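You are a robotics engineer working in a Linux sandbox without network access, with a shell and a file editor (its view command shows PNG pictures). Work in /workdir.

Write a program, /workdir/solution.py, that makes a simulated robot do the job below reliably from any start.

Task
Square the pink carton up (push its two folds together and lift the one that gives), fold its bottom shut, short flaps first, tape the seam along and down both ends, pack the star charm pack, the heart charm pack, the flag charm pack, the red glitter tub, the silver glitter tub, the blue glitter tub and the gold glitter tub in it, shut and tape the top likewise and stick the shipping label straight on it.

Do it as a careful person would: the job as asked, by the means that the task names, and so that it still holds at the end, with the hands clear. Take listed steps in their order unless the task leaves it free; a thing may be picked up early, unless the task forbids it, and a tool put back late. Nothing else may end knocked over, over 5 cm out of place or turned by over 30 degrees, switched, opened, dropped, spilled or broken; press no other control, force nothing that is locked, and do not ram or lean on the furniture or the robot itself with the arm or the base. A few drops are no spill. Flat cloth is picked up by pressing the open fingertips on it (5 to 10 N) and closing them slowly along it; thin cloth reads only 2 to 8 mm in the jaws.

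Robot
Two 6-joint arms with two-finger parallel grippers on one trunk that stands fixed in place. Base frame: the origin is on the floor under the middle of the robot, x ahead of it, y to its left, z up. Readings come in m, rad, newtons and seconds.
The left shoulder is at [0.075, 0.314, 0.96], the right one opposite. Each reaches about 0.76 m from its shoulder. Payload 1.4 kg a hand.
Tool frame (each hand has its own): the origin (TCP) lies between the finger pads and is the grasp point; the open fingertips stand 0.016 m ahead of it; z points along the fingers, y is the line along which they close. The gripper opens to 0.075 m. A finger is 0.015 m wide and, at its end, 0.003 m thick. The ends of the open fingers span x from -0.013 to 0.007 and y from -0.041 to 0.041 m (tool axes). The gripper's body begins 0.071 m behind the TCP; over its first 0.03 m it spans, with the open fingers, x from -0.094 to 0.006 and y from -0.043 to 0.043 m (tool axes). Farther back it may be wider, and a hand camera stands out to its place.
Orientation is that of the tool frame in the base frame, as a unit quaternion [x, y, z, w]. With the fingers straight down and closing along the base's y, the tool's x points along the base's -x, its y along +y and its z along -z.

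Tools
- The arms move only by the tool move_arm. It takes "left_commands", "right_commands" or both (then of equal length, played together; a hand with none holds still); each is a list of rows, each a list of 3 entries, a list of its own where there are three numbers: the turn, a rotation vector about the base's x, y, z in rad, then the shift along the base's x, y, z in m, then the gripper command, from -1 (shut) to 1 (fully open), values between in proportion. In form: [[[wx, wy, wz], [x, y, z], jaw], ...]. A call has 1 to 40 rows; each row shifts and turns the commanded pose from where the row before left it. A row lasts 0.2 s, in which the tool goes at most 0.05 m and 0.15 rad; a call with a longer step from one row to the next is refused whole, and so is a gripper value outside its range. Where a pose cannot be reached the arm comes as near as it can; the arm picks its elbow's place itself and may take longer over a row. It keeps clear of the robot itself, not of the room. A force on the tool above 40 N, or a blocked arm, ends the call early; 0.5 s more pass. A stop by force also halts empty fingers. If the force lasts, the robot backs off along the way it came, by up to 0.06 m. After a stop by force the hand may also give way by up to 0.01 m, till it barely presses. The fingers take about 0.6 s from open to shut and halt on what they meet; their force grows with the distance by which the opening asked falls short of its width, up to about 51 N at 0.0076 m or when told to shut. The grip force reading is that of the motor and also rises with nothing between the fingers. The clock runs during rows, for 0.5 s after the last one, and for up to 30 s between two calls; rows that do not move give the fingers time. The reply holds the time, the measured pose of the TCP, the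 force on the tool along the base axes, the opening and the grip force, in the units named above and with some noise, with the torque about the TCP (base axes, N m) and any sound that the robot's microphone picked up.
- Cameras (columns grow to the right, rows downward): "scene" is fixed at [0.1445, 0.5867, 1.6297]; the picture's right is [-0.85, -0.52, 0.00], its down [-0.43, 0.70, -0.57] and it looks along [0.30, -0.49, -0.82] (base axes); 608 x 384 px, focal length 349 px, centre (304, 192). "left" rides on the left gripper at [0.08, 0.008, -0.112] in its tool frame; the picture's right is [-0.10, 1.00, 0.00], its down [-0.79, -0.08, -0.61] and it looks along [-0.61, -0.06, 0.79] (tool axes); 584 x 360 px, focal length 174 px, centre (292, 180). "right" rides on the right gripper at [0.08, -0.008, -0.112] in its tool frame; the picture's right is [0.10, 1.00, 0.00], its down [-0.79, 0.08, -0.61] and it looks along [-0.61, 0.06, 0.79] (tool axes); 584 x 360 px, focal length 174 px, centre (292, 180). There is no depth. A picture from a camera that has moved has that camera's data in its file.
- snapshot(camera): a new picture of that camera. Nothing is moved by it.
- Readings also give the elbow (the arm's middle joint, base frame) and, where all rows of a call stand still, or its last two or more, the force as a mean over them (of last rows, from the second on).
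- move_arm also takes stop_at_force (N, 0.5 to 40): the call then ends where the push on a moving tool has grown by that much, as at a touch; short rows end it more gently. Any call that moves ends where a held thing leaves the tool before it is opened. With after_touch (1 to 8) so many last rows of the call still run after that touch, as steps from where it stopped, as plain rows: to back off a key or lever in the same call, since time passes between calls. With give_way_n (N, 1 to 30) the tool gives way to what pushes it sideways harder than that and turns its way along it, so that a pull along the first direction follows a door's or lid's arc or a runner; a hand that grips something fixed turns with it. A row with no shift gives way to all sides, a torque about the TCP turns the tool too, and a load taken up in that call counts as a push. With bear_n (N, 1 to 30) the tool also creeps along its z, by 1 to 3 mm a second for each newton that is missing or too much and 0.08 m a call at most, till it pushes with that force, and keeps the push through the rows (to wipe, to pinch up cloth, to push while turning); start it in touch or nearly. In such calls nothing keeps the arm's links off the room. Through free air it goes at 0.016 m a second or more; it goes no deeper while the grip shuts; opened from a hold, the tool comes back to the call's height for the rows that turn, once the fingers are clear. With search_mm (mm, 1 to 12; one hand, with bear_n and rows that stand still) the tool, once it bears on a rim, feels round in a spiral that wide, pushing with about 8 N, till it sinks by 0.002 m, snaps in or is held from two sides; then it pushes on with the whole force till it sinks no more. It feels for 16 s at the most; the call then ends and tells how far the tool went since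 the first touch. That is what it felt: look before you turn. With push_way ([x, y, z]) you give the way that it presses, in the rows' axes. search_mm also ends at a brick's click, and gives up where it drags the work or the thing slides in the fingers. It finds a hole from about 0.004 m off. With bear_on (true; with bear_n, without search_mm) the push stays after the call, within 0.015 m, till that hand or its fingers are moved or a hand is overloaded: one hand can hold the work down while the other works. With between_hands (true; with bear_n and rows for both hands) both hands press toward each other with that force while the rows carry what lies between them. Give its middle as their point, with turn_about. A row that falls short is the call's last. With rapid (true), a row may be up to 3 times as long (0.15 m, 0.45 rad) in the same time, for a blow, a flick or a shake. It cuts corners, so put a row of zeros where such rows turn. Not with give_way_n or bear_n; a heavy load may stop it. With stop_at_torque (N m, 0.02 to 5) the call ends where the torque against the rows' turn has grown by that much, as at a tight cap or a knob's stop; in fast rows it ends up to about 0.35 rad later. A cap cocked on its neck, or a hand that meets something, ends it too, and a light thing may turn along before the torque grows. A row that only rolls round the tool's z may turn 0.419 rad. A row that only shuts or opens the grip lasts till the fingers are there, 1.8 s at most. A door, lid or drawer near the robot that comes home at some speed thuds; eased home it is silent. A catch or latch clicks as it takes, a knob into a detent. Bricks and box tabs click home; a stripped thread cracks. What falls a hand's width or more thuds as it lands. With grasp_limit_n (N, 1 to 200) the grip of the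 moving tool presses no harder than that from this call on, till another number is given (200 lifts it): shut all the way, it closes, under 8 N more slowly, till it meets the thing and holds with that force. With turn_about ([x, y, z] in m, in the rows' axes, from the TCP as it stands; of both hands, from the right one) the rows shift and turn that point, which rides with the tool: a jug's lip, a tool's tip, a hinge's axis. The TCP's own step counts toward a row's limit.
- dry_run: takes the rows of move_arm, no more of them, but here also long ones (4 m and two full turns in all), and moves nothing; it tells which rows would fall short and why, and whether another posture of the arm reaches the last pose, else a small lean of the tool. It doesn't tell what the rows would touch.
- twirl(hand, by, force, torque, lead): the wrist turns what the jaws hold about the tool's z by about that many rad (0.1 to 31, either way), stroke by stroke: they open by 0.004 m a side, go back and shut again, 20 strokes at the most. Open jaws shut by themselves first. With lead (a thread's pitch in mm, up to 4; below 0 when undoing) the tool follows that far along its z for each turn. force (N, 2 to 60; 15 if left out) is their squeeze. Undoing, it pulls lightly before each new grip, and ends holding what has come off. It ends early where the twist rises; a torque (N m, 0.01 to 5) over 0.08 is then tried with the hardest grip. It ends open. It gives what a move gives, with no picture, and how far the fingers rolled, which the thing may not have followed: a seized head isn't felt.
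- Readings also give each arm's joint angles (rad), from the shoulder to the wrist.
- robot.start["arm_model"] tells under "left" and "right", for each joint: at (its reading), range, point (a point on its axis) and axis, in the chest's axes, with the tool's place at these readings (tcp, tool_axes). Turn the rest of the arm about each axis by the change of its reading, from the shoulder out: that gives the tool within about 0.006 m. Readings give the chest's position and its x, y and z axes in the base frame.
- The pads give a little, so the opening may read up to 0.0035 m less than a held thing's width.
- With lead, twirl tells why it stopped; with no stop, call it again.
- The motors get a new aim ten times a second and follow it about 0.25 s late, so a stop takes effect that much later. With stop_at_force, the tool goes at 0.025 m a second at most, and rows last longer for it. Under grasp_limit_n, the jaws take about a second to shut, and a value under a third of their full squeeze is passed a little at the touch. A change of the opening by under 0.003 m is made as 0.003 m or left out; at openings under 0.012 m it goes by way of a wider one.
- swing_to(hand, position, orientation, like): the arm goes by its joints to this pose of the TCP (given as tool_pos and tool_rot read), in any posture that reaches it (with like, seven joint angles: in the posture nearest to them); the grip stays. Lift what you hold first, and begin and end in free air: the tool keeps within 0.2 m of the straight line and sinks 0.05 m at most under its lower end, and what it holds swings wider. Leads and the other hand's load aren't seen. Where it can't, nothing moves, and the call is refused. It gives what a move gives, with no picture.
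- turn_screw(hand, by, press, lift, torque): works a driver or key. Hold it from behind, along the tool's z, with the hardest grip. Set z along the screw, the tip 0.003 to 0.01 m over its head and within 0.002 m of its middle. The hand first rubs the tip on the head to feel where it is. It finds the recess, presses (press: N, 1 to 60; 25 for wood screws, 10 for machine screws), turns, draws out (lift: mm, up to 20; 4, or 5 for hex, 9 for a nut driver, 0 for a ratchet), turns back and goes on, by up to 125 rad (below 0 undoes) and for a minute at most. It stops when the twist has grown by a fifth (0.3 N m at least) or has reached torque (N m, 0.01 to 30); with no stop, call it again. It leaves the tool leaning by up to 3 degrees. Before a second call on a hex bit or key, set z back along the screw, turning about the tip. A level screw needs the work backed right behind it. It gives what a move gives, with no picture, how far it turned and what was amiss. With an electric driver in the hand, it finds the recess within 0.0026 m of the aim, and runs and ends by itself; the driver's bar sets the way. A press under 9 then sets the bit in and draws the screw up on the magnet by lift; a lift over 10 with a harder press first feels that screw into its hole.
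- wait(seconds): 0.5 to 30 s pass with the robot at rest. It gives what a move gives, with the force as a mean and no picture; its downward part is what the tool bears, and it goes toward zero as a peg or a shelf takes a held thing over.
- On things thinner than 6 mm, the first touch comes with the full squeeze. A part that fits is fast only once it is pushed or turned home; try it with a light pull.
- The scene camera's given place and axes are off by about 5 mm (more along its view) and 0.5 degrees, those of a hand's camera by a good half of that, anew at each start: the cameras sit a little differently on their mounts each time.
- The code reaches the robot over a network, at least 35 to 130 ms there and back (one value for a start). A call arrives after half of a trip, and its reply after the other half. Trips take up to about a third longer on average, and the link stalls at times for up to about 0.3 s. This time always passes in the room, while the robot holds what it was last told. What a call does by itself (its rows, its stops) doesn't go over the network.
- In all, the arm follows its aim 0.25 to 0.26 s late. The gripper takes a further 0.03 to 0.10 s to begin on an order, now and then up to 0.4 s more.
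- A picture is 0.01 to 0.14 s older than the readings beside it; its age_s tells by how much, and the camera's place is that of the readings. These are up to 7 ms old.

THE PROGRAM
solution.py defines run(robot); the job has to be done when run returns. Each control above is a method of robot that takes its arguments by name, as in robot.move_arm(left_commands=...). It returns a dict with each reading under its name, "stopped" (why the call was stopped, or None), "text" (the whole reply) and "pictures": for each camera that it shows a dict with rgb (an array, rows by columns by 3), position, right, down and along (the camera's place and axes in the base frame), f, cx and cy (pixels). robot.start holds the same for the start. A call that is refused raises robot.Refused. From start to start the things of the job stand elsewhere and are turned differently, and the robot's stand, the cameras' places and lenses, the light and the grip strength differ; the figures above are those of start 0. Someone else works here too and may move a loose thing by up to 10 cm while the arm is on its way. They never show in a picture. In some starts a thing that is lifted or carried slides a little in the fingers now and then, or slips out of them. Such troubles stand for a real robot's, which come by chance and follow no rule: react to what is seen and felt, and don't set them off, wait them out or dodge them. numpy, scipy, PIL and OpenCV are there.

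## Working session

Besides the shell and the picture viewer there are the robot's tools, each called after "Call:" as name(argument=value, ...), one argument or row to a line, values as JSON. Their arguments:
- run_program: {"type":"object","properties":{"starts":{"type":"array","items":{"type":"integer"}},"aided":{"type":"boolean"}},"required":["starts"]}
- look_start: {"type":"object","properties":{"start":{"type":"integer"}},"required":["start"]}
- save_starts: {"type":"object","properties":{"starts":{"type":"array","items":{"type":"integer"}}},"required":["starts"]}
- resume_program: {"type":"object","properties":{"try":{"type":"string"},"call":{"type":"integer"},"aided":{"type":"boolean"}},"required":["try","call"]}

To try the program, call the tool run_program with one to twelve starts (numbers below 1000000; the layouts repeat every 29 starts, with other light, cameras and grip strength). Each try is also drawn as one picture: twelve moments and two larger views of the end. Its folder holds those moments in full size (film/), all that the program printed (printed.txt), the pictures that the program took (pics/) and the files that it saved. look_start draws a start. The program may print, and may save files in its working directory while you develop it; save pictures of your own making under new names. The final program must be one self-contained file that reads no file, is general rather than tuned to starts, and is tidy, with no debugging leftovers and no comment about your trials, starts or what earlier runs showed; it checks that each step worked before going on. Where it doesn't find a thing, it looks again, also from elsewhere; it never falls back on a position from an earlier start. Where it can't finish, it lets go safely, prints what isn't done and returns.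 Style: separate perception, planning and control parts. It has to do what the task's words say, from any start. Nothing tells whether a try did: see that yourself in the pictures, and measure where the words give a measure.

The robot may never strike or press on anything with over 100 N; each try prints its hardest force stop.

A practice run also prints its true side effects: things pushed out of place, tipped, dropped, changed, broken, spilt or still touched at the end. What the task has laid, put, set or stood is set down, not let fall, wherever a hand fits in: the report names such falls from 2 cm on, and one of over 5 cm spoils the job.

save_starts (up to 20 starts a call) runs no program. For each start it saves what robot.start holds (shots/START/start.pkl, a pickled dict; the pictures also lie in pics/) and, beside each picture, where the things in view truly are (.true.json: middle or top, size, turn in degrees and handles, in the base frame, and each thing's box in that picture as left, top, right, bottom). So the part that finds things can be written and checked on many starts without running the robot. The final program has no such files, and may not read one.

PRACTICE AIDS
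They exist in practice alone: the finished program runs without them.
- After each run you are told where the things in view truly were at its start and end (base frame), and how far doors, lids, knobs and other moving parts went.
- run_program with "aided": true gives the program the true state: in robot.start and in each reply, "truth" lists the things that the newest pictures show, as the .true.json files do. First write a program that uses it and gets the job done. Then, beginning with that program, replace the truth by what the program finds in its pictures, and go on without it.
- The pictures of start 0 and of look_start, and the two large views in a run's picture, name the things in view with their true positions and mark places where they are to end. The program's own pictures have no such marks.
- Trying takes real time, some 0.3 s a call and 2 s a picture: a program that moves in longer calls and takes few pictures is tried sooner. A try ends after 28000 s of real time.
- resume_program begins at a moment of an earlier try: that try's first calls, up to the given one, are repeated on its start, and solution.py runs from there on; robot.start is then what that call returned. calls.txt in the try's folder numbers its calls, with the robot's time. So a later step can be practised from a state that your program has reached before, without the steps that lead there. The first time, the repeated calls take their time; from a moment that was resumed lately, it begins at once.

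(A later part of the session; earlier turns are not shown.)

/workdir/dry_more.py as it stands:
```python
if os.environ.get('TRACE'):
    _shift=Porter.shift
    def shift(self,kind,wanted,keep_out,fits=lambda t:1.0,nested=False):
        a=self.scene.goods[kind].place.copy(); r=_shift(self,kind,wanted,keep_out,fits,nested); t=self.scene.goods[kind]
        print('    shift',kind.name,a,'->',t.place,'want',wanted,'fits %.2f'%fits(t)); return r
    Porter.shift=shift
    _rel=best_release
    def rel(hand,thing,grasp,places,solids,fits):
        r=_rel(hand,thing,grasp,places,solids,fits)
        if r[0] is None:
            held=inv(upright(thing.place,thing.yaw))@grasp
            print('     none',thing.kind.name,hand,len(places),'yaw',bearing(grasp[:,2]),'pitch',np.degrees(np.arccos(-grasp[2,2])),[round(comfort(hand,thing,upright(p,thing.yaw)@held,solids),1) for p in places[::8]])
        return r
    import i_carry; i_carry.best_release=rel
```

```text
truly, parts that move: pink carton left bottom flap turns from 90 (shut) to 0 (open) degrees: 0 at the start, 0 to 133 on the way, 89.7 at the end; pink carton front bottom flap turns from 90 (shut) to 0 (open) degrees: 0 at the start, -7.8 to 90.3 on the way, 90 at the end; pink carton left wall turns from 90 (shut) to 0 (open) degrees: 2 at the start, 2 to 135 on the way, 89.5 at the end; pink carton back bottom flap turns from 90 (shut) to 0 (open) degrees: 0 at the start, -39.2 to 90.3 on the way, 90 at the end; pink carton left top flap turns from 90 (shut) to 0 (open) degrees: 0 at the start, -60.4 to 122.3 on the way, 89.8 at the end; pink carton right bottom flap turns from 90 (shut) to 0 (open) degrees: -0 at the start, -0 to 133.8 on the way, 89.7 at the end; pink carton right wall turns from 90 (shut) to 0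 (open) degrees: 2 at the start, 2 to 135 on the way, 89.5 at the end; pink carton back wall turns from 90 (shut) to 0 (open) degrees: 178 at the start, 45 to 178 on the way, 90.5 at the end
Trying again to pack 4 of the goods: the arm was stopped: stopped in row 11 (left hand): the held thing left the tool; the commanded pose is now the measured one.
Trying again to pack 4 of the goods: the arm was stopped: stopped in row 6 (left hand): the held thing left the tool; the commanded pose is now the measured one.
Trying again to pack 4 of the goods: the right hand missed the red glitter tub.

start 72: the program ran to its end; ended at 1389 s after 952 calls; force stops 0; side effects: none; picture: runs/065_start72/film.png
truly, at the start (base frame, m): pink carton middle [0.548, -0.272, 0.742], turned -103.0 degrees; star charm pack middle [0.614, 0.131, 0.753], turned 144.0 degrees; pink carton inside top [0.504, -0.262, 0.818], turned -103.0 degrees; heart charm pack middle [0.412, 0.081, 0.753], turned 31.0 degrees; flag charm pack middle [0.522, 0.068, 0.753], turned 42.0 degrees; red glitter tub middle [0.423, -0.049, 0.758], turned -1.0 degrees; silver glitter tub middle [0.614, -0.095, 0.758], turned -108.0 degrees; blue glitter tub middle [0.614, 0.002, 0.758], turned -165.0 degrees; gold glitter tub middle [0.497, -0.023, 0.758], turned 2.0 degrees; shipping label middle [0.695, 0.023, 0.815], turned -92.0 degrees; pink carton left bottom flap middle [0.473, -0.218, 0.748], turned to 0.0 degrees (shut 90.0, open 0.0); pink carton front bottom flap middle [0.461, -0.252, 0.742], turned to 0.0 degrees (shut 90.0, open 0.0); pink carton back bottom flap middle [0.426, -0.397, 0.751], turned to 0.0 degrees (shut 90.0, open 0.0); pink carton left wall middle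 [0.556, -0.238, 0.748], turned to 2.0 degrees (shut 90.0, open 0.0); pink carton back wall middle [0.513, -0.418, 0.751], turned to 178.0 degrees (shut 90.0, open 0.0); ball of twine middle [0.5, 0.2, 0.775], turned 40.0 degrees
truly, at the end (base frame, m): pink carton middle [0.549, -0.097, 0.792], turned -41.0 degrees; shipping label middle [0.527, -0.126, 0.845], turned -131.0 degrees; pink carton back wall middle [0.45, -0.215, 0.792], turned to 91.2 degrees (shut 90.0, open 0.0); pink carton back top flap middle [0.476, -0.186, 0.843], turned to 90.3 degrees (shut 90.0, open 0.0); ball of twine middle [0.5, 0.2, 0.775], turned 40.0 degrees; pink carton left top flap middle [0.445, -0.107, 0.839], turned to 90.0 degrees (shut 90.0, open 0.0); pink carton front top flap middle [0.524, -0.126, 0.843], turned to 90.3 degrees (shut 90.0, open 0.0); pink carton left wall middle [0.416, -0.082, 0.792], turned to 88.8 degrees (shut 90.0, open 0.0); blue tape gun middle [0.542, -0.696, 0.769], turned 5.0 degrees
truly, parts that move: pink carton left bottom flap turns from 90 (shut) to 0 (open) degrees: 0 at the start, 0 to 132.6 on the way, 89.7 at the end; pink carton front bottom flap turns from 90 (shut) to 0 (open) degrees: 0 at the start, -11.8 to 90.3 on the way, 90 at the end; pink carton back bottom flap turns from 90 (shut) to 0 (open) degrees: 0 at the start, -38.9 to 90.3 on the way, 90 at the end; pink carton left wall turns from 90 (shut) to 0 (open) degrees: 2 at the start, 2 to 135.1 on the way, 88.8 at the end; pink carton back wall turns from 90 (shut) to 0 (open) degrees: 178 at the start, 45 to 178 on the way, 91.2 at the end; pink carton back top flap turns from 90 (shut) to 0 (open) degrees: 0 at the start, -33.6 to 90.3 on the way, 90.3 at the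 end; pink carton right bottom flap turns from 90 (shut) to 0 (open) degrees: -0 at the start, -0 to 134.5 on the way, 89.7 at the end; pink carton front top flap turns from 90 (shut) to 0 (open) degrees: 0 at the start, -0.5 to 90.3 on the way, 90.3 at the end
Trying again to pack 2 of the goods: the star charm pack can't be reached.

start 77: the program ran to its end; ended at 1155 s after 791 calls; force stops 2, the hardest at 40 N; side effects: none; picture: runs/065_start77/film.png
truly, at the start (base frame, m): star charm pack middle [0.531, -0.045, 0.753], turned 22.0 degrees; pink carton inside top [0.477, -0.225, 0.818], turned -83.0 degrees; heart charm pack middle [0.522, 0.032, 0.753], turned 82.0 degrees; flag charm pack middle [0.6, 0.128, 0.753], turned 34.0 degrees; red glitter tub middle [0.361, -0.125, 0.758], turned 173.0 degrees; silver glitter tub middle [0.445, -0.056, 0.758], turned 117.0 degrees; blue glitter tub middle [0.426, 0.108, 0.758], turned -66.0 degrees; gold glitter tub middle [0.41, 0.025, 0.758], turned -115.0 degrees; shipping label middle [0.685, 0.062, 0.815], turned -101.0 degrees; pink carton left bottom flap middle [0.433, -0.195, 0.748], turned to 0.0 degrees (shut 90.0, open 0.0); pink carton front bottom flap middle [0.433, -0.231, 0.742], turned to 0.0 degrees (shut 90.0, open 0.0); pink carton left wall middle [0.518, -0.185, 0.748], turned to 2.0 degrees (shut 90.0, open 0.0); ball of twine middle [0.5, 0.25, 0.775], turned 40.0 degrees; pink carton back bottom flap middle [0.451, -0.379, 0.751], turned to 0.0 degrees (shut 90.0, open 0.0); pink carton left top flap middle [0.602, -0.176, 0.748], turned to 0.0 degrees (shut 90.0, open 0.0); pink carton front top flap middle [0.61, -0.21, 0.742], turned to 0.0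 degrees (shut 90.0, open 0.0)
truly, at the end (base frame, m): pink carton middle [0.553, -0.096, 0.792], turned -41.0 degrees; shipping label middle [0.498, -0.06, 0.845], turned 12.0 degrees; pink carton back wall middle [0.453, -0.213, 0.792], turned to 90.3 degrees (shut 90.0, open 0.0); pink carton back top flap middle [0.478, -0.184, 0.843], turned to 90.2 degrees (shut 90.0, open 0.0); ball of twine middle [0.5, 0.25, 0.775], turned 40.0 degrees; pink carton right top flap middle [0.559, -0.203, 0.839], turned to 90.0 degrees (shut 90.0, open 0.0); blue tape gun middle [0.416, -0.704, 0.769], turned 22.0 degrees; pink carton left top flap middle [0.447, -0.106, 0.839], turned to 90.0 degrees (shut 90.0, open 0.0); pink carton right wall middle [0.588, -0.228, 0.792], turned to 89.7 degrees (shut 90.0, open 0.0); pink carton front top flap middle [0.528, -0.125, 0.843], turned to 90.3 degrees (shut 90.0, open 0.0); pink carton left wall middle [0.418, -0.082, 0.792], turned to 89.7 degrees (shut 90.0, open 0.0)
truly, parts that move: pink carton left bottom flap turns from 90 (shut) to 0 (open) degrees: 0 at the start, 0 to 128.7 on the way, 89.7 at the end; pink carton front bottom flap turns from 90 (shut) to 0 (open) degrees: 0 at the start, -7.3 to 90.3 on the way, 90 at the end; pink carton left wall turns from 90 (shut) to 0 (open) degrees: 2 at the start, 2 to 135.1 on the way, 89.7 at the end; pink carton back bottom flap turns from 90 (shut) to 0 (open) degrees: 0 at the start, -38.9 to 90.3 on the way, 90 at the end; pink carton left top flap turns from 90 (shut) to 0 (open) degrees: 0 at the start, -64.8 to 124 on the way, 90 at the end; pink carton front top flap turns from 90 (shut) to 0 (open) degrees: 0 at the start, -0.2 to 90.3 on the way, 90.3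 at the end; pink carton back wall turns from 90 (shut) to 0 (open) degrees: 178 at the start, 45 to 178 on the way, 90.3 at the end; pink carton back top flap turns from 90 (shut) to 0 (open) degrees: 0 at the start, -41.4 to 90.3 on the way, 90.2 at the end
Trying again to stick the label on: the arm was stopped: stopped in row 2 (left hand): the force on the tool passed its limit at 40 N (the readings are from after the stop); the commanded pose is now the measured one.
Trying again to stick the label on: the arm was stopped: stopped in row 17 (left hand): the force on the tool passed its limit at 40 N (the readings are from after the stop); the commanded pose is now the measured one.
Trying again to stick the label on: the label can't be reached.
Giving up: the label can't be reached. Not done: stick the label on; smooth the label down; put the gun back.

start 78: the program ran to its end; ended at 1234 s after 884 calls; force stops 1, the hardest at 40 N; side effects: none; picture: runs/065_start78/film.png
truly, at the start (base frame, m): pink carton middle [0.536, -0.272, 0.742], turned -87.0 degrees; star charm pack middle [0.412, 0.111, 0.753], turned -168.0 degrees; pink carton inside top [0.491, -0.275, 0.818], turned -87.0 degrees; heart charm pack middle [0.719, 0.087, 0.753], turned -179.0 degrees; flag charm pack middle [0.586, -0.079, 0.753], turned 11.0 degrees; red glitter tub middle [0.412, -0.002, 0.758], turned 93.0 degrees; silver glitter tub middle [0.402, 0.197, 0.758], turned -94.0 degrees; blue glitter tub middle [0.548, 0.104, 0.758], turned -16.0 degrees; gold glitter tub middle [0.495, -0.049, 0.758], turned -108.0 degrees; shipping label middle [0.689, -0.021, 0.815], turned -96.0 degrees; pink carton left bottom flap middle [0.449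, -0.241, 0.748], turned to 0.0 degrees (shut 90.0, open 0.0); pink carton front bottom flap middle [0.447, -0.277, 0.742], turned to 0.0 degrees (shut 90.0, open 0.0); pink carton left wall middle [0.534, -0.237, 0.748], turned to 2.0 degrees (shut 90.0, open 0.0); pink carton back bottom flap middle [0.454, -0.426, 0.751], turned to 0.0 degrees (shut 90.0, open 0.0); ball of twine middle [0.5, 0.25, 0.775], turned 40.0 degrees; pink carton back wall middle [0.543, -0.422, 0.751], turned to 178.0 degrees (shut 90.0, open 0.0)
truly, at the end (base frame, m): pink carton middle [0.554, -0.093, 0.792], turned -41.0 degrees; shipping label middle [0.525, -0.121, 0.845], turned -131.0 degrees; pink carton back wall middle [0.455, -0.211, 0.792], turned to 91.3 degrees (shut 90.0, open 0.0); pink carton back top flap middle [0.481, -0.182, 0.843], turned to 90.2 degrees (shut 90.0, open 0.0); ball of twine middle [0.5, 0.25, 0.775], turned 40.0 degrees; pink carton left top flap middle [0.45, -0.103, 0.839], turned to 89.9 degrees (shut 90.0, open 0.0); blue tape gun middle [0.536, -0.643, 0.769], turned 17.0 degrees; pink carton front top flap middle [0.529, -0.122, 0.843], turned to 90.2 degrees (shut 90.0, open 0.0); pink carton left wall middle [0.42, -0.078, 0.792], turned to 88.7 degrees (shut 90.0, open 0.0)
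truly, parts that move: pink carton left bottom flap turns from 90 (shut) to 0 (open) degrees: 0 at the start, 0 to 131.1 on the way, 89.7 at the end; pink carton front bottom flap turns from 90 (shut) to 0 (open) degrees: 0 at the start, -9.4 to 90.3 on the way, 90 at the end; pink carton left wall turns from 90 (shut) to 0 (open) degrees: 2 at the start, 2 to 135.1 on the way, 88.7 at the end; pink carton back bottom flap turns from 90 (shut) to 0 (open) degrees: 0 at the start, -38.7 to 90.3 on the way, 90 at the end; pink carton back wall turns from 90 (shut) to 0 (open) degrees: 178 at the start, 45 to 178 on the way, 91.3 at the end; pink carton left top flap turns from 90 (shut) to 0 (open) degrees: 0 at the start, -59.2 to 122.3 on the way, 89.9 at the end; pink carton front top flap turns from 90 (shut) to 0 (open) degrees: 0 at the start, 0 to 90.3 on the way, 90.2 at the end; pink carton back top flap turns from 90 (shut) to 0 (open) degrees: 0 at the start, -40.1 to 90.3 on the way, 90.2 at the end
Trying again to smooth the label down: the arm was stopped: stopped in row 3 (left hand): the force on the tool passed its limit at 40 N (the readings are from after the stop); the commanded pose is now the measured one.

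start 80: the program ran to its end; ended at 1386 s after 989 calls; force stops 0; side effects: none; picture: runs/065_start80/film.png
truly, at the start (base frame, m): star charm pack middle [0.5, 0.099, 0.753], turned -115.0 degrees; pink carton inside top [0.453, -0.149, 0.818], turned -90.0 degrees; heart charm pack middle [0.431, 0.231, 0.753], turned 111.0 degrees; flag charm pack middle [0.583, 0.143, 0.753], turned -34.0 degrees; red glitter tub middle [0.352, 0.003, 0.758], turned 163.0 degrees; silver glitter tub middle [0.547, 0.015, 0.758], turned -81.0 degrees; blue glitter tub middle [0.429, 0.012, 0.758], turned -101.0 degrees; gold glitter tub middle [0.4, 0.141, 0.758], turned 147.0 degrees; shipping label middle [0.667, 0.192, 0.815], turned -96.0 degrees; pink carton left bottom flap middle [0.413, -0.114, 0.748], turned to 0.0 degrees (shut 90.0, open 0.0); pink carton front bottom flap middle [0.408, -0.149, 0.742], turned to 0.0 degrees (shut 90.0, open 0.0); ball of twine middle [0.5, 0.35, 0.775], turned 40.0 degrees; pink carton left wall middle [0.497, -0.114, 0.748], turned to 2.0 degrees (shut 90.0, open 0.0); pink carton back bottom flap middle [0.408, -0.299, 0.751], turned to 0.0 degrees (shut 90.0, open 0.0); pink carton right bottom flap middle [0.412, -0.334, 0.744], turned to -0.0 degrees (shut 90.0, open 0.0); pink carton left top flap middle [0.582, -0.115, 0.748], turned to 0.0 degrees (shut 90.0, open 0.0)
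truly, at the end (base frame, m): pink carton middle [0.558, -0.094, 0.792], turned -40.0 degrees; shipping label middle [0.534, -0.118, 0.845], turned -129.0 degrees; ball of twine middle [0.5, 0.35, 0.775], turned 40.0 degrees; pink carton back wall middle [0.461, -0.213, 0.792], turned to 90.3 degrees (shut 90.0, open 0.0); pink carton back top flap middle [0.485, -0.184, 0.843], turned to 90.2 degrees (shut 90.0, open 0.0); pink carton right top flap middle [0.566, -0.201, 0.839], turned to 89.9 degrees (shut 90.0, open 0.0); pink carton left top flap middle [0.453, -0.107, 0.839], turned to 89.9 degrees (shut 90.0, open 0.0); pink carton front top flap middle [0.534, -0.124, 0.843], turned to 90.1 degrees (shut 90.0, open 0.0); pink carton left wall middle [0.423, -0.082, 0.792], turned to 89.7 degrees (shut 90.0, open 0.0); blue tape gun middle [0.605, -0.552, 0.769], turned 0.0 degrees; pen pot middle [0.49, -0.747, 0.789], turned 1.0 degrees
truly, parts that move: pink carton left bottom flap turns from 90 (shut) to 0 (open) degrees: 0 at the start, 0 to 127.4 on the way, 89.7 at the end; pink carton front bottom flap turns from 90 (shut) to 0 (open) degrees: 0 at the start, -12.2 to 90.3 on the way, 90 at the end; pink carton left wall turns from 90 (shut) to 0 (open) degrees: 2 at the start, 2 to 135.1 on the way, 89.7 at the end; pink carton back bottom flap turns from 90 (shut) to 0 (open) degrees: 0 at the start, -37.7 to 90.3 on the way, 90 at the end; pink carton right bottom flap turns from 90 (shut) to 0 (open) degrees: -0 at the start, -0 to 140.4 on the way, 89.7 at the end; pink carton left top flap turns from 90 (shut) to 0 (open) degrees: 0 at the start, -54.8 to 124 on the way, 89.9 at the end; pink carton right wall turns from 90 (shut) to 0 (open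) degrees: 2 at the start, 2 to 135.1 on the way, 89.7 at the end; pink carton back wall turns from 90 (shut) to 0 (open) degrees: 178 at the start, 45 to 178 on the way, 90.3 at the end
Trying again to pack 1 of the goods: the arm was stopped: stopped in row 14 (left hand): the held thing left the tool; the commanded pose is now the measured one.
Trying again to put the gun back: the arm was stopped: stopped in row 19 (right hand): the held thing left the tool; the commanded pose is now the measured one.
Trying again to put the gun back: the arm was stopped: stopped in row 5 (right hand): the held thing left the tool; the commanded pose is now the measured one.

start 85: the program ran to its end; ended at 1183 s after 824 calls; force stops 0; side effects: none; picture: runs/065_start85/film.png
truly, at the start (base frame, m): star charm pack middle [0.483, 0.03, 0.753], turned 96.0 degrees; pink carton inside top [0.465, -0.171, 0.818], turned -90.0 degrees; heart charm pack middle [0.469, 0.144, 0.753], turned 110.0 degrees; flag charm pack middle [0.659, 0.079, 0.753], turned 159.0 degrees; red glitter tub middle [0.645, -0.007, 0.758], turned -132.0 degrees; silver glitter tub middle [0.675, 0.244, 0.758], turned 34.0 degrees; blue glitter tub middle [0.447, 0.24, 0.758], turned 79.0 degrees; gold glitter tub middle [0.575, 0.103, 0.758], turned 99.0 degrees; shipping label middle [0.745, 0.026, 0.815], turned -80.0 degrees; pink carton left bottom flap middle [0.425, -0.136, 0.748], turned to 0.0 degrees (shut 90.0, open 0.0); pink carton front bottom flap middle [0.421, -0.171, 0.742], turned to 0.0 degrees (shut 90.0, open 0.0); pink carton left wall middle [0.51, -0.135, 0.748], turned to 2.0 degrees (shut 90.0, open 0.0); pink carton back bottom flap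 middle [0.422, -0.321, 0.751], turned to 0.0 degrees (shut 90.0, open 0.0); pink carton right bottom flap middle [0.426, -0.356, 0.744], turned to -0.0 degrees (shut 90.0, open 0.0); pink carton back wall middle [0.511, -0.32, 0.751], turned to 178.0 degrees (shut 90.0, open 0.0); pink carton left top flap middle [0.595, -0.135, 0.748], turned to 0.0 degrees (shut 90.0, open 0.0)
truly, at the end (base frame, m): pink carton middle [0.554, -0.097, 0.792], turned -40.0 degrees; shipping label middle [0.529, -0.13, 0.845], turned -131.0 degrees; pink carton back wall middle [0.451, -0.212, 0.792], turned to 88.1 degrees (shut 90.0, open 0.0); pink carton back top flap middle [0.476, -0.183, 0.843], turned to 90.3 degrees (shut 90.0, open 0.0); ball of twine middle [0.55, 0.3, 0.775], turned 40.0 degrees; pink carton right top flap middle [0.56, -0.201, 0.839], turned to 90.0 degrees (shut 90.0, open 0.0); pink carton left top flap middle [0.445, -0.108, 0.839], turned to 90.0 degrees (shut 90.0, open 0.0); pink carton right wall middle [0.588, -0.227, 0.792], turned to 91.9 degrees (shut 90.0, open 0.0); pink carton front top flap middle [0.529, -0.127, 0.843], turned to 90.3 degrees (shut 90.0, open 0.0); pink carton left wall middle [0.416, -0.083, 0.792], turned to 91.9 degrees (shut 90.0, open 0.0)
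truly, parts that move: pink carton left bottom flap turns from 90 (shut) to 0 (open) degrees: 0 at the start, 0 to 129.1 on the way, 89.7 at the end; pink carton front bottom flap turns from 90 (shut) to 0 (open) degrees: 0 at the start, -6.9 to 90.3 on the way, 90 at the end; pink carton left wall turns from 90 (shut) to 0 (open) degrees: 2 at the start, 2 to 135 on the way, 91.9 at the end; pink carton back bottom flap turns from 90 (shut) to 0 (open) degrees: 0 at the start, -37 to 90.3 on the way, 90 at the end; pink carton right bottom flap turns from 90 (shut) to 0 (open) degrees: -0 at the start, -0 to 136.6 on the way, 89.7 at the end; pink carton back wall turns from 90 (shut) to 0 (open) degrees: 178 at the start, 45 to 178 on the way, 88.1 at the end; pink carton left top flap turns from 90 (shut) to 0 (open) degrees: 0 at the start, -53.3 to 126.7 on the way, 90 at the end; pink carton right wall turns from 90 (shut) to 0 (open) degrees: 2 at the start, 2 to 135 on the way, 91.9 at the end
Trying again to pack 2 of the goods: the right hand missed the heart charm pack.

start 86: the program ran to its end; ended at 1082 s after 779 calls; force stops 0; side effects: none; picture: runs/065_start86/film.png
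truly, at the start (base frame, m): pink carton middle [0.4, -0.202, 0.742], turned -73.0 degrees; star charm pack middle [0.546, 0.03, 0.753], turned 164.0 degrees; pink carton inside top [0.358, -0.215, 0.818], turned -73.0 degrees; heart charm pack middle [0.442, 0.123, 0.753], turned -30.0 degrees; flag charm pack middle [0.542, 0.15, 0.753], turned 55.0 degrees; red glitter tub middle [0.354, 0.061, 0.758], turned -40.0 degrees; silver glitter tub middle [0.341, 0.167, 0.758], turned -77.0 degrees; blue glitter tub middle [0.359, -0.011, 0.758], turned 20.0 degrees; gold glitter tub middle [0.463, 0.045, 0.758], turned 47.0 degrees; shipping label middle [0.634, 0.146, 0.815], turned -87.0 degrees; pink carton left wall middle [0.39, -0.169, 0.748], turned to 2.0 degrees (shut 90.0, open 0.0); pink carton left bottom flap middle [0.309, -0.194, 0.748], turned to 0.0 degrees (shut 90.0, open 0.0); pink carton front bottom flap middle [0.316, -0.229, 0.742], turned to 0.0 degrees (shut 90.0, open 0.0); pink carton left top flap middle [0.471, -0.143, 0.748], turned to 0.0 degrees (shut 90.0, open 0.0); pink carton front top flap middle [0.485, -0.176, 0.742], turned to 0.0 degrees (shut 90.0, open 0.0); pink carton back wall middle [0.445, -0.345, 0.751], turned to 178.0 degrees (shut 90.0, open 0.0)
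truly, at the end (base frame, m): pink carton middle [0.504, -0.093, 0.792], turned -39.0 degrees; shipping label middle [0.478, -0.122, 0.845], turned -129.0 degrees; ball of twine middle [0.45, 0.3, 0.775], turned 40.0 degrees; pink carton back wall middle [0.408, -0.213, 0.792], turned to 90.4 degrees (shut 90.0, open 0.0); pink carton back top flap middle [0.432, -0.183, 0.843], turned to 90.2 degrees (shut 90.0, open 0.0); pink carton right top flap middle [0.513, -0.199, 0.839], turned to 89.9 degrees (shut 90.0, open 0.0); pink carton left top flap middle [0.399, -0.106, 0.839], turned to 89.9 degrees (shut 90.0, open 0.0); pink carton right wall middle [0.543, -0.223, 0.792], turned to 89.6 degrees (shut 90.0, open 0.0); pink carton front top flap middle [0.48, -0.122, 0.843], turned to 90.2 degrees (shut 90.0, open 0.0); blue tape gun middle [0.533, -0.594, 0.769], turned -6.0 degrees; pink carton left wall middle [0.369, -0.083, 0.792], turned to 89.6 degrees (shut 90.0, open 0.0); carton leaflet middle [0.686, -0.255, 0.887], turned -87.0 degrees; ball of twine middle [0.66, 0.27, 0.775], turned 0.0 degrees; pen pot middle [0.44, -0.795, 0.789], turned 0.0 degrees
truly, parts that move: pink carton left wall turns from 90 (shut) to 0 (open) degrees: 2 at the start, 2 to 135.1 on the way, 89.6 at the end; pink carton left bottom flap turns from 90 (shut) to 0 (open) degrees: 0 at the start, 0 to 126.9 on the way, 89.7 at the end; pink carton front bottom flap turns from 90 (shut) to 0 (open) degrees: 0 at the start, -9.7 to 90.3 on the way, 90 at the end; pink carton left top flap turns from 90 (shut) to 0 (open) degrees: 0 at the start, -55.6 to 121.2 on the way, 89.9 at the end; pink carton front top flap turns from 90 (shut) to 0 (open) degrees: 0 at the start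, 0 to 90.3 on the way, 90.2 at the end; pink carton back wall turns from 90 (shut) to 0 (open) degrees: 178 at the start, 45 to 178 on the way, 90.4 at the end; pink carton back bottom flap turns from 90 (shut) to 0 (open) degrees: 0 at the start, -36.8 to 90.3 on the way, 90 at the end; pink carton right bottom flap turns from 90 (shut) to 0 (open) degrees: -0 at the start, -0 to 127 on the way, 89.7 at the end
```

```bash
cd /workdir; cat stub.py; sed -n 1,75p dry.py | cut -c1-220
```

```text
import sys; sys.path.insert(0,'/workdir')
from dev import *
def run(robot): Dev(robot,verbose=('',),peek=('tape','long flap','lay the carton','label','square'),limit=1450).run()
"""kinematic dry run with oracle eyes: python3 dry.py [-f FIRST_STEP] [-l LAST] START.."""
import sys,os,pickle,time,traceback
sys.path.insert(0,'/workdir/prog')
from z_job import *
import z_job,h_eyes
np.set_printoptions(precision=3,suppress=True,linewidth=220)
W=pickle.load(open('/workdir/worlds.pkl','rb'))
MODS=[m for m in list(sys.modules.values()) if '/prog/' in (getattr(m,'__file__',None) or '')]
def soft(ok,why):
    if not ok and ('reach' in why or 'room' in why or 'in the way' in why or 'got at' in why or 'brought' in why): raise Trouble(why)
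for m in MODS:
    m.expect=soft; m.search_carton=lambda v,g,*a:g; m.flap_angle=lambda v,c,s,e:c.angle(s); m.gun_near=lambda v,g:g; m.tape_cover=lambda v,c:(1,1); m.fit_carton=lambda v,g,*a:(g,Fit(0,0,1,99))
FAULT=float(os.environ.get('FAULT',0))
class Fake:
    class Refused(Exception): pass
    def __init__(s,n):
        s.start=pickle.load(open(f'/workdir/shots/{n%29}/start.pkl','rb')); s.now={k:v for k,v in s.start.items() if k!='pictures'}
        s.T={h:read_pose(s.now,h) for h in HANDS}; s.worst={}; s.job=None; s.moving=[]
    def note(s,key,v,more=''):
        if v<s.worst.get(key,(9,))[0]:
            f=[f for f in traceback.extract_stack() if ('/prog/' in f.filename or f.name=='survey') and f.name not in('move','play','track','travel','go','anchor')][-1]; s.worst[key]=(v,f'{f.name}:{f.lineno}{more and chr
    def put(s):
        B={}
        for h in HANDS:
            q,r=Arm(h).solve(s.T[h]); s.note('room '+h[0],r)
            s.now[h+'_tool_pos']=s.T[h][:3,3].tolist(); s.now[h+'_tool_rot']=Rotation.from_matrix(s.T[h][:3,:3]).as_quat().tolist()
            H=s.job.rig.hands[h]; B[h]=spheres_at(h,H.bias.true(s.T[h],-H.effort(H.aim,NO_PUSH)/Arm.STIFFNESS),s.now[h+'_width'],H.load)
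            sc=s.job.eyes.scene
            if sc:
                s.note('clutter',clearance(B[h],sc.clutter+STAND),f'{h[0]}{np.argmin([clearance(b[None],sc.clutter+STAND) for b in B[h]])}' if clearance(B[h],sc.clutter+STAND)<0.01 else '')
                others=sc.solids('table','carton')[len(STAND)+len(sc.clutter):]
                if others: s.note('things',clearance(B[h][[0,1,2,3,4,5,6,7,-1]],others))
            if sc and any(f.name=='travel' for f in traceback.extract_stack()) and h in s.moving:
                P=[]
                for part in sc.carton.parts()[:8]:
                    F=frame(part[0],np.column_stack([unit(part[k]-part[0]) for k in (4,2,1)])); p=apply(inv(F),part); P.append(Solid(F,p.min(0),p.max(0)))
                s.note('carton',clearance(B[h],P),f'{h[0]}{np.argmin([clearance(b[None],P) for b in B[h]])}' if clearance(B[h],P)<0.01 else '')
        big=lambda b:b[b[:,3]>0.015]
        s.note('arms',clearance(big(B['left']),STAND[:0]+[Solid(frame(),(9,9,9),(10,10,10))],big(B['right'])))
    def move_arm(s,**k):
        n=max(map(len,k.values())); s.moving=[key[:-9] for key in k]
        for i in range(n):
            for key,rows in k.items():
                h=key[:-9]; w,d,j=rows[i]; assert len(rows)==n and np.linalg.norm(d)<=0.05 and np.linalg.norm(w)<=0.15,(w,d)
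                s.T[h]=frame(s.T[h][:3,3]+d,matrix(w)@s.T[h][:3,:3]); s.now[h+'_width']=(j+1)*0.0375 if not(len(s.job.rig.hands[h].load) and FAULT) else max(0.023,(j+1)*0.0375+0.004)
            s.put()
        s.now['time']+=0.2*n+0.6; s.now['stopped']=None; s.now['heard']='rip'
        if FAULT and s.job.eyes.scene and np.random.rand()<FAULT:
            s.now['stopped']='force'; print('   fault at',[f.name for f in traceback.extract_stack() if '/prog/' in f.filename][1:5])
        return dict(s.now)
    def swing_to(s,hand,position,orientation): s.T[hand]=frame(position,Rotation.from_quat(orientation).as_matrix()); s.put(); return dict(s.now)
    def wait(s,seconds): s.now['time']+=seconds; return dict(s.now)
def world(n):
    w=world0(n); K={k.name:k for k in GOODS}; w.goods={K[k.name]:replace(t,kind=K[k.name]) for k,t in w.goods.items()}; return w
def world0(n):
    w=W[n]
    if isinstance(w,Scene):
        w=copy.deepcopy(w); w.home=w.gun; return w
    c,G,goods,front,side,S,label=w; return Scene(c,{g.kind:g for g in goods},G,G,label,front,side,S+feeder(label))
def oracle(job,n):
    e=job.eyes
    def survey():
        job.rig.travel(REST,UNSURVEYED,OPEN); o4=np.radians(float(os.environ.get('OFF4',0))); job.rig.set_biases({h:e.optics.bias(h,np.r_[Optics.OFFSETS+[0,0,0,o4,0,0],np.zeros(9)]) for h in HANDS}); e.scene=world(n); re
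    z_job.Seam.feel=lambda *a:0; z_job.Seam.miss=lambda *a:0*Z
    e.survey=survey; e.follow_goods=lambda:False; e.view=lambda *c:None; job.gunner.gauge=lambda:None; e.thing=lambda h,t:t; e.goods=lambda k:None; e.label_on=lambda c:None; e.label_on_feeder=lambda:False; h_eyes.find_th
    if hasattr(sys.modules['__main__'],'more'): more(job)
exec(open('/workdir/dry_more.py').read()) if os.path.exists('/workdir/dry_more.py') else None
if __name__=='__main__':
  a=sys.argv[1:]; first=last=None; every='-v' in a; a=[x for x in a if x!='-v']
  CK=None
  if '-c' in a: k=a.index('-c'); CK=a[k+1]; del a[k:k+2]
  if '-l' in a: k=a.index('-l'); last=a[k+1]; del a[k:k+2]
  if '-f' in a: k=a.index('-f'); first=a[k+1]; del a[k:k+2]
  for n in (map(int,a) if a else W):
    for h in HANDS: ARMS[h].base=Arm(h).base
```

View /workdir/runs/065_start61/film.png

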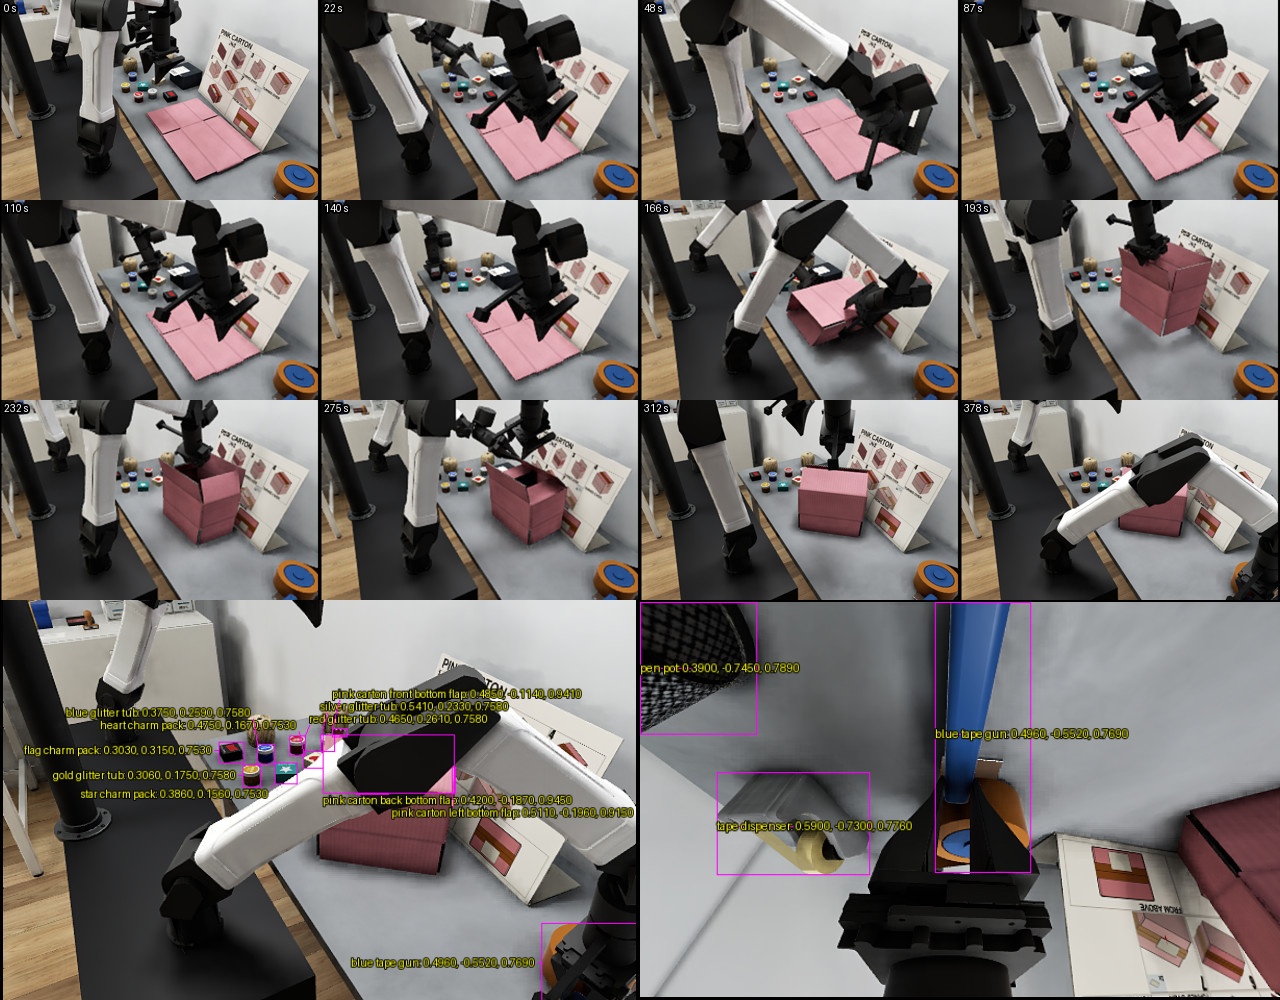

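View /workdir/runs/065_start77/film.png

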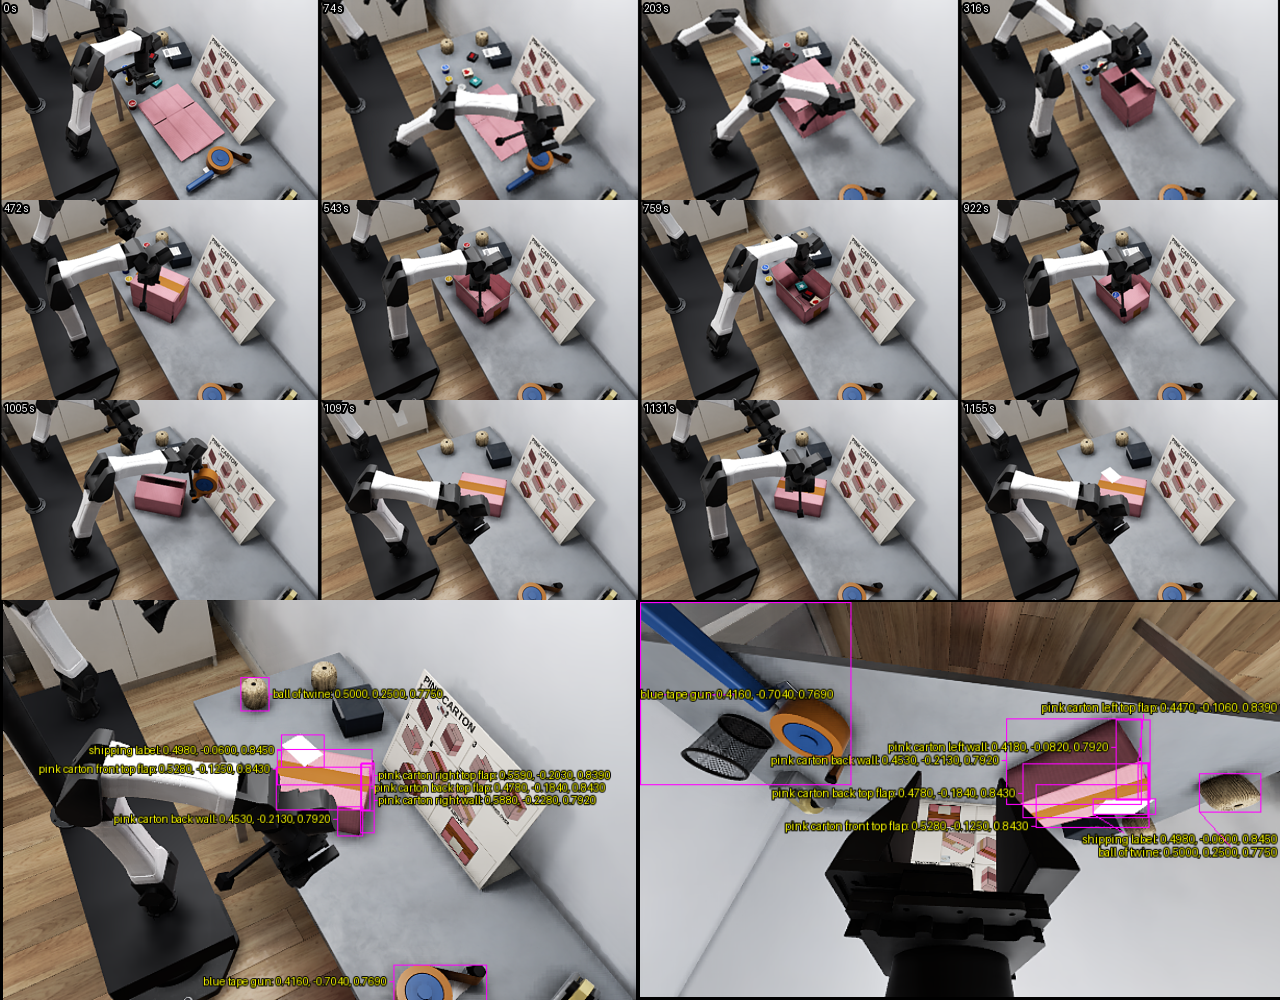

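```bash
cd /workdir; ls -l --time-style=full-iso runs/065_start{58,72,80,86}/{calls.txt,film.png} | cut -c30-; sed -n '236,275p' runs/065_start61/calls.txt | tr '\n' ';'; echo; ls runs/065_start61/pics/*.png | sort -t/ -k4 -n | tail -8 | tr '\n' ' '; echo;  sed -n '735,800p' runs/065_start77/calls.txt | tr '\n' ';'; echo; ls runs/065_start77/pics/*.png | sort -t/ -k4 -n | tail -22 | xargs -n1 basename | tr '\n' ' '
```

```text
604 1970-01-01 00:00:00.000000000 +0000 runs/065_start58/calls.txt
465 1970-01-01 00:00:00.000000000 +0000 runs/065_start58/film.png
099 1970-01-01 00:00:00.000000000 +0000 runs/065_start72/calls.txt
258 1970-01-01 00:00:00.000000000 +0000 runs/065_start72/film.png
884 1970-01-01 00:00:00.000000000 +0000 runs/065_start80/calls.txt
226 1970-01-01 00:00:00.000000000 +0000 runs/065_start80/film.png
245 1970-01-01 00:00:00.000000000 +0000 runs/065_start86/calls.txt
129 1970-01-01 00:00:00.000000000 +0000 runs/065_start86/film.png
236 320.8 s move_arm;237 321.8 s move_arm;238 323.8 s move_arm;239 324.8 s move_arm;240 326.0 s move_arm;241 328.6 s move_arm;242 330.5 s move_arm;243 331.3 s swing_to;244 332.3 s move_arm;245 333.6 s move_arm;246 336.2 s move_arm;247 337.8 s move_arm;248 338.6 s swing_to;249 339.7 s move_arm;250 340.9 s move_arm;251 343.5 s move_arm;252 345.1 s move_arm;253 345.9 s swing_to;254 347.0 s move_arm;255 348.2 s move_arm;256 350.9 s move_arm;257 352.5 s move_arm;258 353.3 s swing_to;259 354.3 s move_arm;260 355.6 s move_arm;261 358.2 s move_arm;262 359.9 s move_arm;263 360.7 s swing_to;264 361.7 s move_arm;265 362.9 s move_arm;266 365.6 s move_arm;267 367.3 s move_arm;268 368.1 s swing_to;269 369.1 s move_arm;270 370.4 s move_arm;271 373.1 s move_arm;272 374.7 s move_arm;273 375.5 s swing_to;274 376.5 s move_arm;275 377.8 s move_arm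;
runs/065_start61/pics/210_right.png runs/065_start61/pics/237_scene.png runs/065_start61/pics/238_left.png runs/065_start61/pics/239_right.png runs/065_start61/pics/258_scene.png runs/065_start61/pics/259_left.png runs/065_start61/pics/260_right.png runs/065_start61/pics/263_right.png 
735 1083.9 s move_arm;736 1084.7 s move_arm;737 1085.7 s move_arm;738 1086.9 s move_arm;739 1087.7 s move_arm;740 1088.8 s move_arm;741 1090.5 s move_arm;742 1094.8 s move_arm;743 1095.7 s swing_to;744 1096.5 s swing_to;745 1096.6 s snapshot;746 1096.7 s snapshot;747 1096.9 s snapshot;748 1100.9 s move_arm;749 1101.0 s snapshot;750 1101.2 s snapshot;751 1101.3 s snapshot;752 1102.4 s move_arm;753 1104.7 s move_arm;754 1104.8 s snapshot;755 1105.2 s snapshot;756 1107.7 s move_arm;757 1107.9 s snapshot;758 1109.6 s move_arm;759 1109.7 s snapshot;760 1111.2 s move_arm;761 1111.4 s snapshot;762 1114.4 s move_arm;763 1119.0 s move_arm;764 1120.7 s move_arm;765 1124.6 s move_arm;766 1125.4 s swing_to;767 1126.3 s swing_to;768 1126.4 s snapshot;769 1126.6 s snapshot;770 1126.7 s snapshot;771 1130.6 s move_arm;772 1130.8 s snapshot;773 1130.9 s snapshot;774 1131.0 s snapshot;775 1132.4 s move_arm;776 1134.5 s move_arm;777 1134.6 s snapshot;778 1136.5 s move_arm;779 1140.6 s move_arm;780 1140.7 s snapshot;781 1140.8 s snapshot;782 1141.0 s snapshot;783 1144.9 s move_arm;784 1145.0 s snapshot;785 1145.1 s snapshot;786 1145.2 s snapshot;787 1146.4 s move_arm;788 1148.5 s move_arm;789 1148.6 s snapshot;790 1150.5 s move_arm;791 1154.6 s move_arm;
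793_scene.png 794_left.png 795_right.png 798_left.png 799_scene.png 801_left.png 803_left.png 805_left.png 812_scene.png 813_left.png 814_right.png 816_scene.png 817_left.png 818_right.png 821_left.png 824_scene.png 825_left.png 826_right.png 828_scene.png 829_left.png 830_right.png 833_left.png 
```

```bash
cd /workdir; sed -n '205,240p' runs/065_start61/calls.txt | tr '\n' ';'; echo; ls runs/065_start61/pics/*.png | sort -t/ -k4 -n | xargs -n1 basename | tr '\n' ' '; cat > pv.py <<'EOF'
import sys,numpy as np,cv2
from PIL import Image
# usage: pv.py cols run_start name..   (pictures of a try by their file names)
cols=int(sys.argv[1]); d=sys.argv[2]; T=[]
for n in sys.argv[3:]:
    n,*c=n.split(':'); f=f'runs/{d}/pics/{n}.png' if not n.startswith('film') else f'runs/{d}/{n}.png'
    im=np.array(Image.open(f).convert('RGB'))
    if c: x,y,w,h=map(int,c[0].split(',')); im=im[y:y+h,x:x+w]
    W=1280//cols; im=cv2.resize(im,(W,int(W*0.625)),interpolation=cv2.INTER_CUBIC); cv2.putText(im,n,(4,18),0,0.6,(255,255,0),2); T.append(im)
while len(T)%cols: T.append(np.zeros_like(T[0]))
Image.fromarray(np.vstack([np.hstack(T[i:i+cols]) for i in range(0,len(T),cols)])).save('v/a.png')
EOF
python3 pv.py 2 065_start77 793_scene 794_left 795_right 798_left 799_scene 812_scene
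```

```text
205 289.0 s move_arm;206 291.3 s move_arm;207 291.4 s snapshot;208 291.5 s snapshot;209 291.6 s snapshot;210 294.7 s move_arm;211 295.5 s move_arm;212 296.3 s move_arm;213 297.1 s move_arm;214 298.4 s move_arm;215 299.2 s move_arm;216 300.0 s move_arm;217 300.8 s move_arm;218 301.6 s move_arm;219 302.5 s move_arm;220 303.3 s move_arm;221 304.1 s move_arm;222 304.9 s move_arm;223 305.7 s move_arm;224 306.5 s move_arm;225 308.6 s move_arm;226 311.5 s move_arm;227 311.6 s snapshot;228 311.7 s snapshot;229 311.8 s snapshot;230 313.0 s move_arm;231 316.2 s move_arm;232 316.3 s snapshot;233 317.4 s move_arm;234 318.4 s move_arm;235 319.2 s move_arm;236 320.8 s move_arm;237 321.8 s move_arm;238 323.8 s move_arm;239 324.8 s move_arm;240 326.0 s move_arm;
000_left.png 000_right.png 000_scene.png 004_scene.png 007_left.png 009_left.png 012_left.png 014_left.png 017_left.png 019_left.png 022_left.png 024_left.png 027_left.png 029_left.png 033_right.png 036_right.png 038_right.png 041_right.png 044_right.png 046_right.png 049_right.png 051_right.png 054_right.png 060_left.png 074_left.png 078_left.png 091_left.png 095_left.png 109_left.png 113_scene.png 114_left.png 115_right.png 142_scene.png 143_left.png 144_right.png 146_scene.png 147_right.png 158_scene.png 159_left.png 160_right.png 172_scene.png 173_left.png 174_right.png 186_scene.png 187_left.png 188_right.png 203_scene.png 204_left.png 205_right.png 208_scene.png 209_left.png 210_right.png 237_scene.png 238_left.png 239_right.png 258_scene.png 259_left.png 260_right.png 263_right.png 
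```

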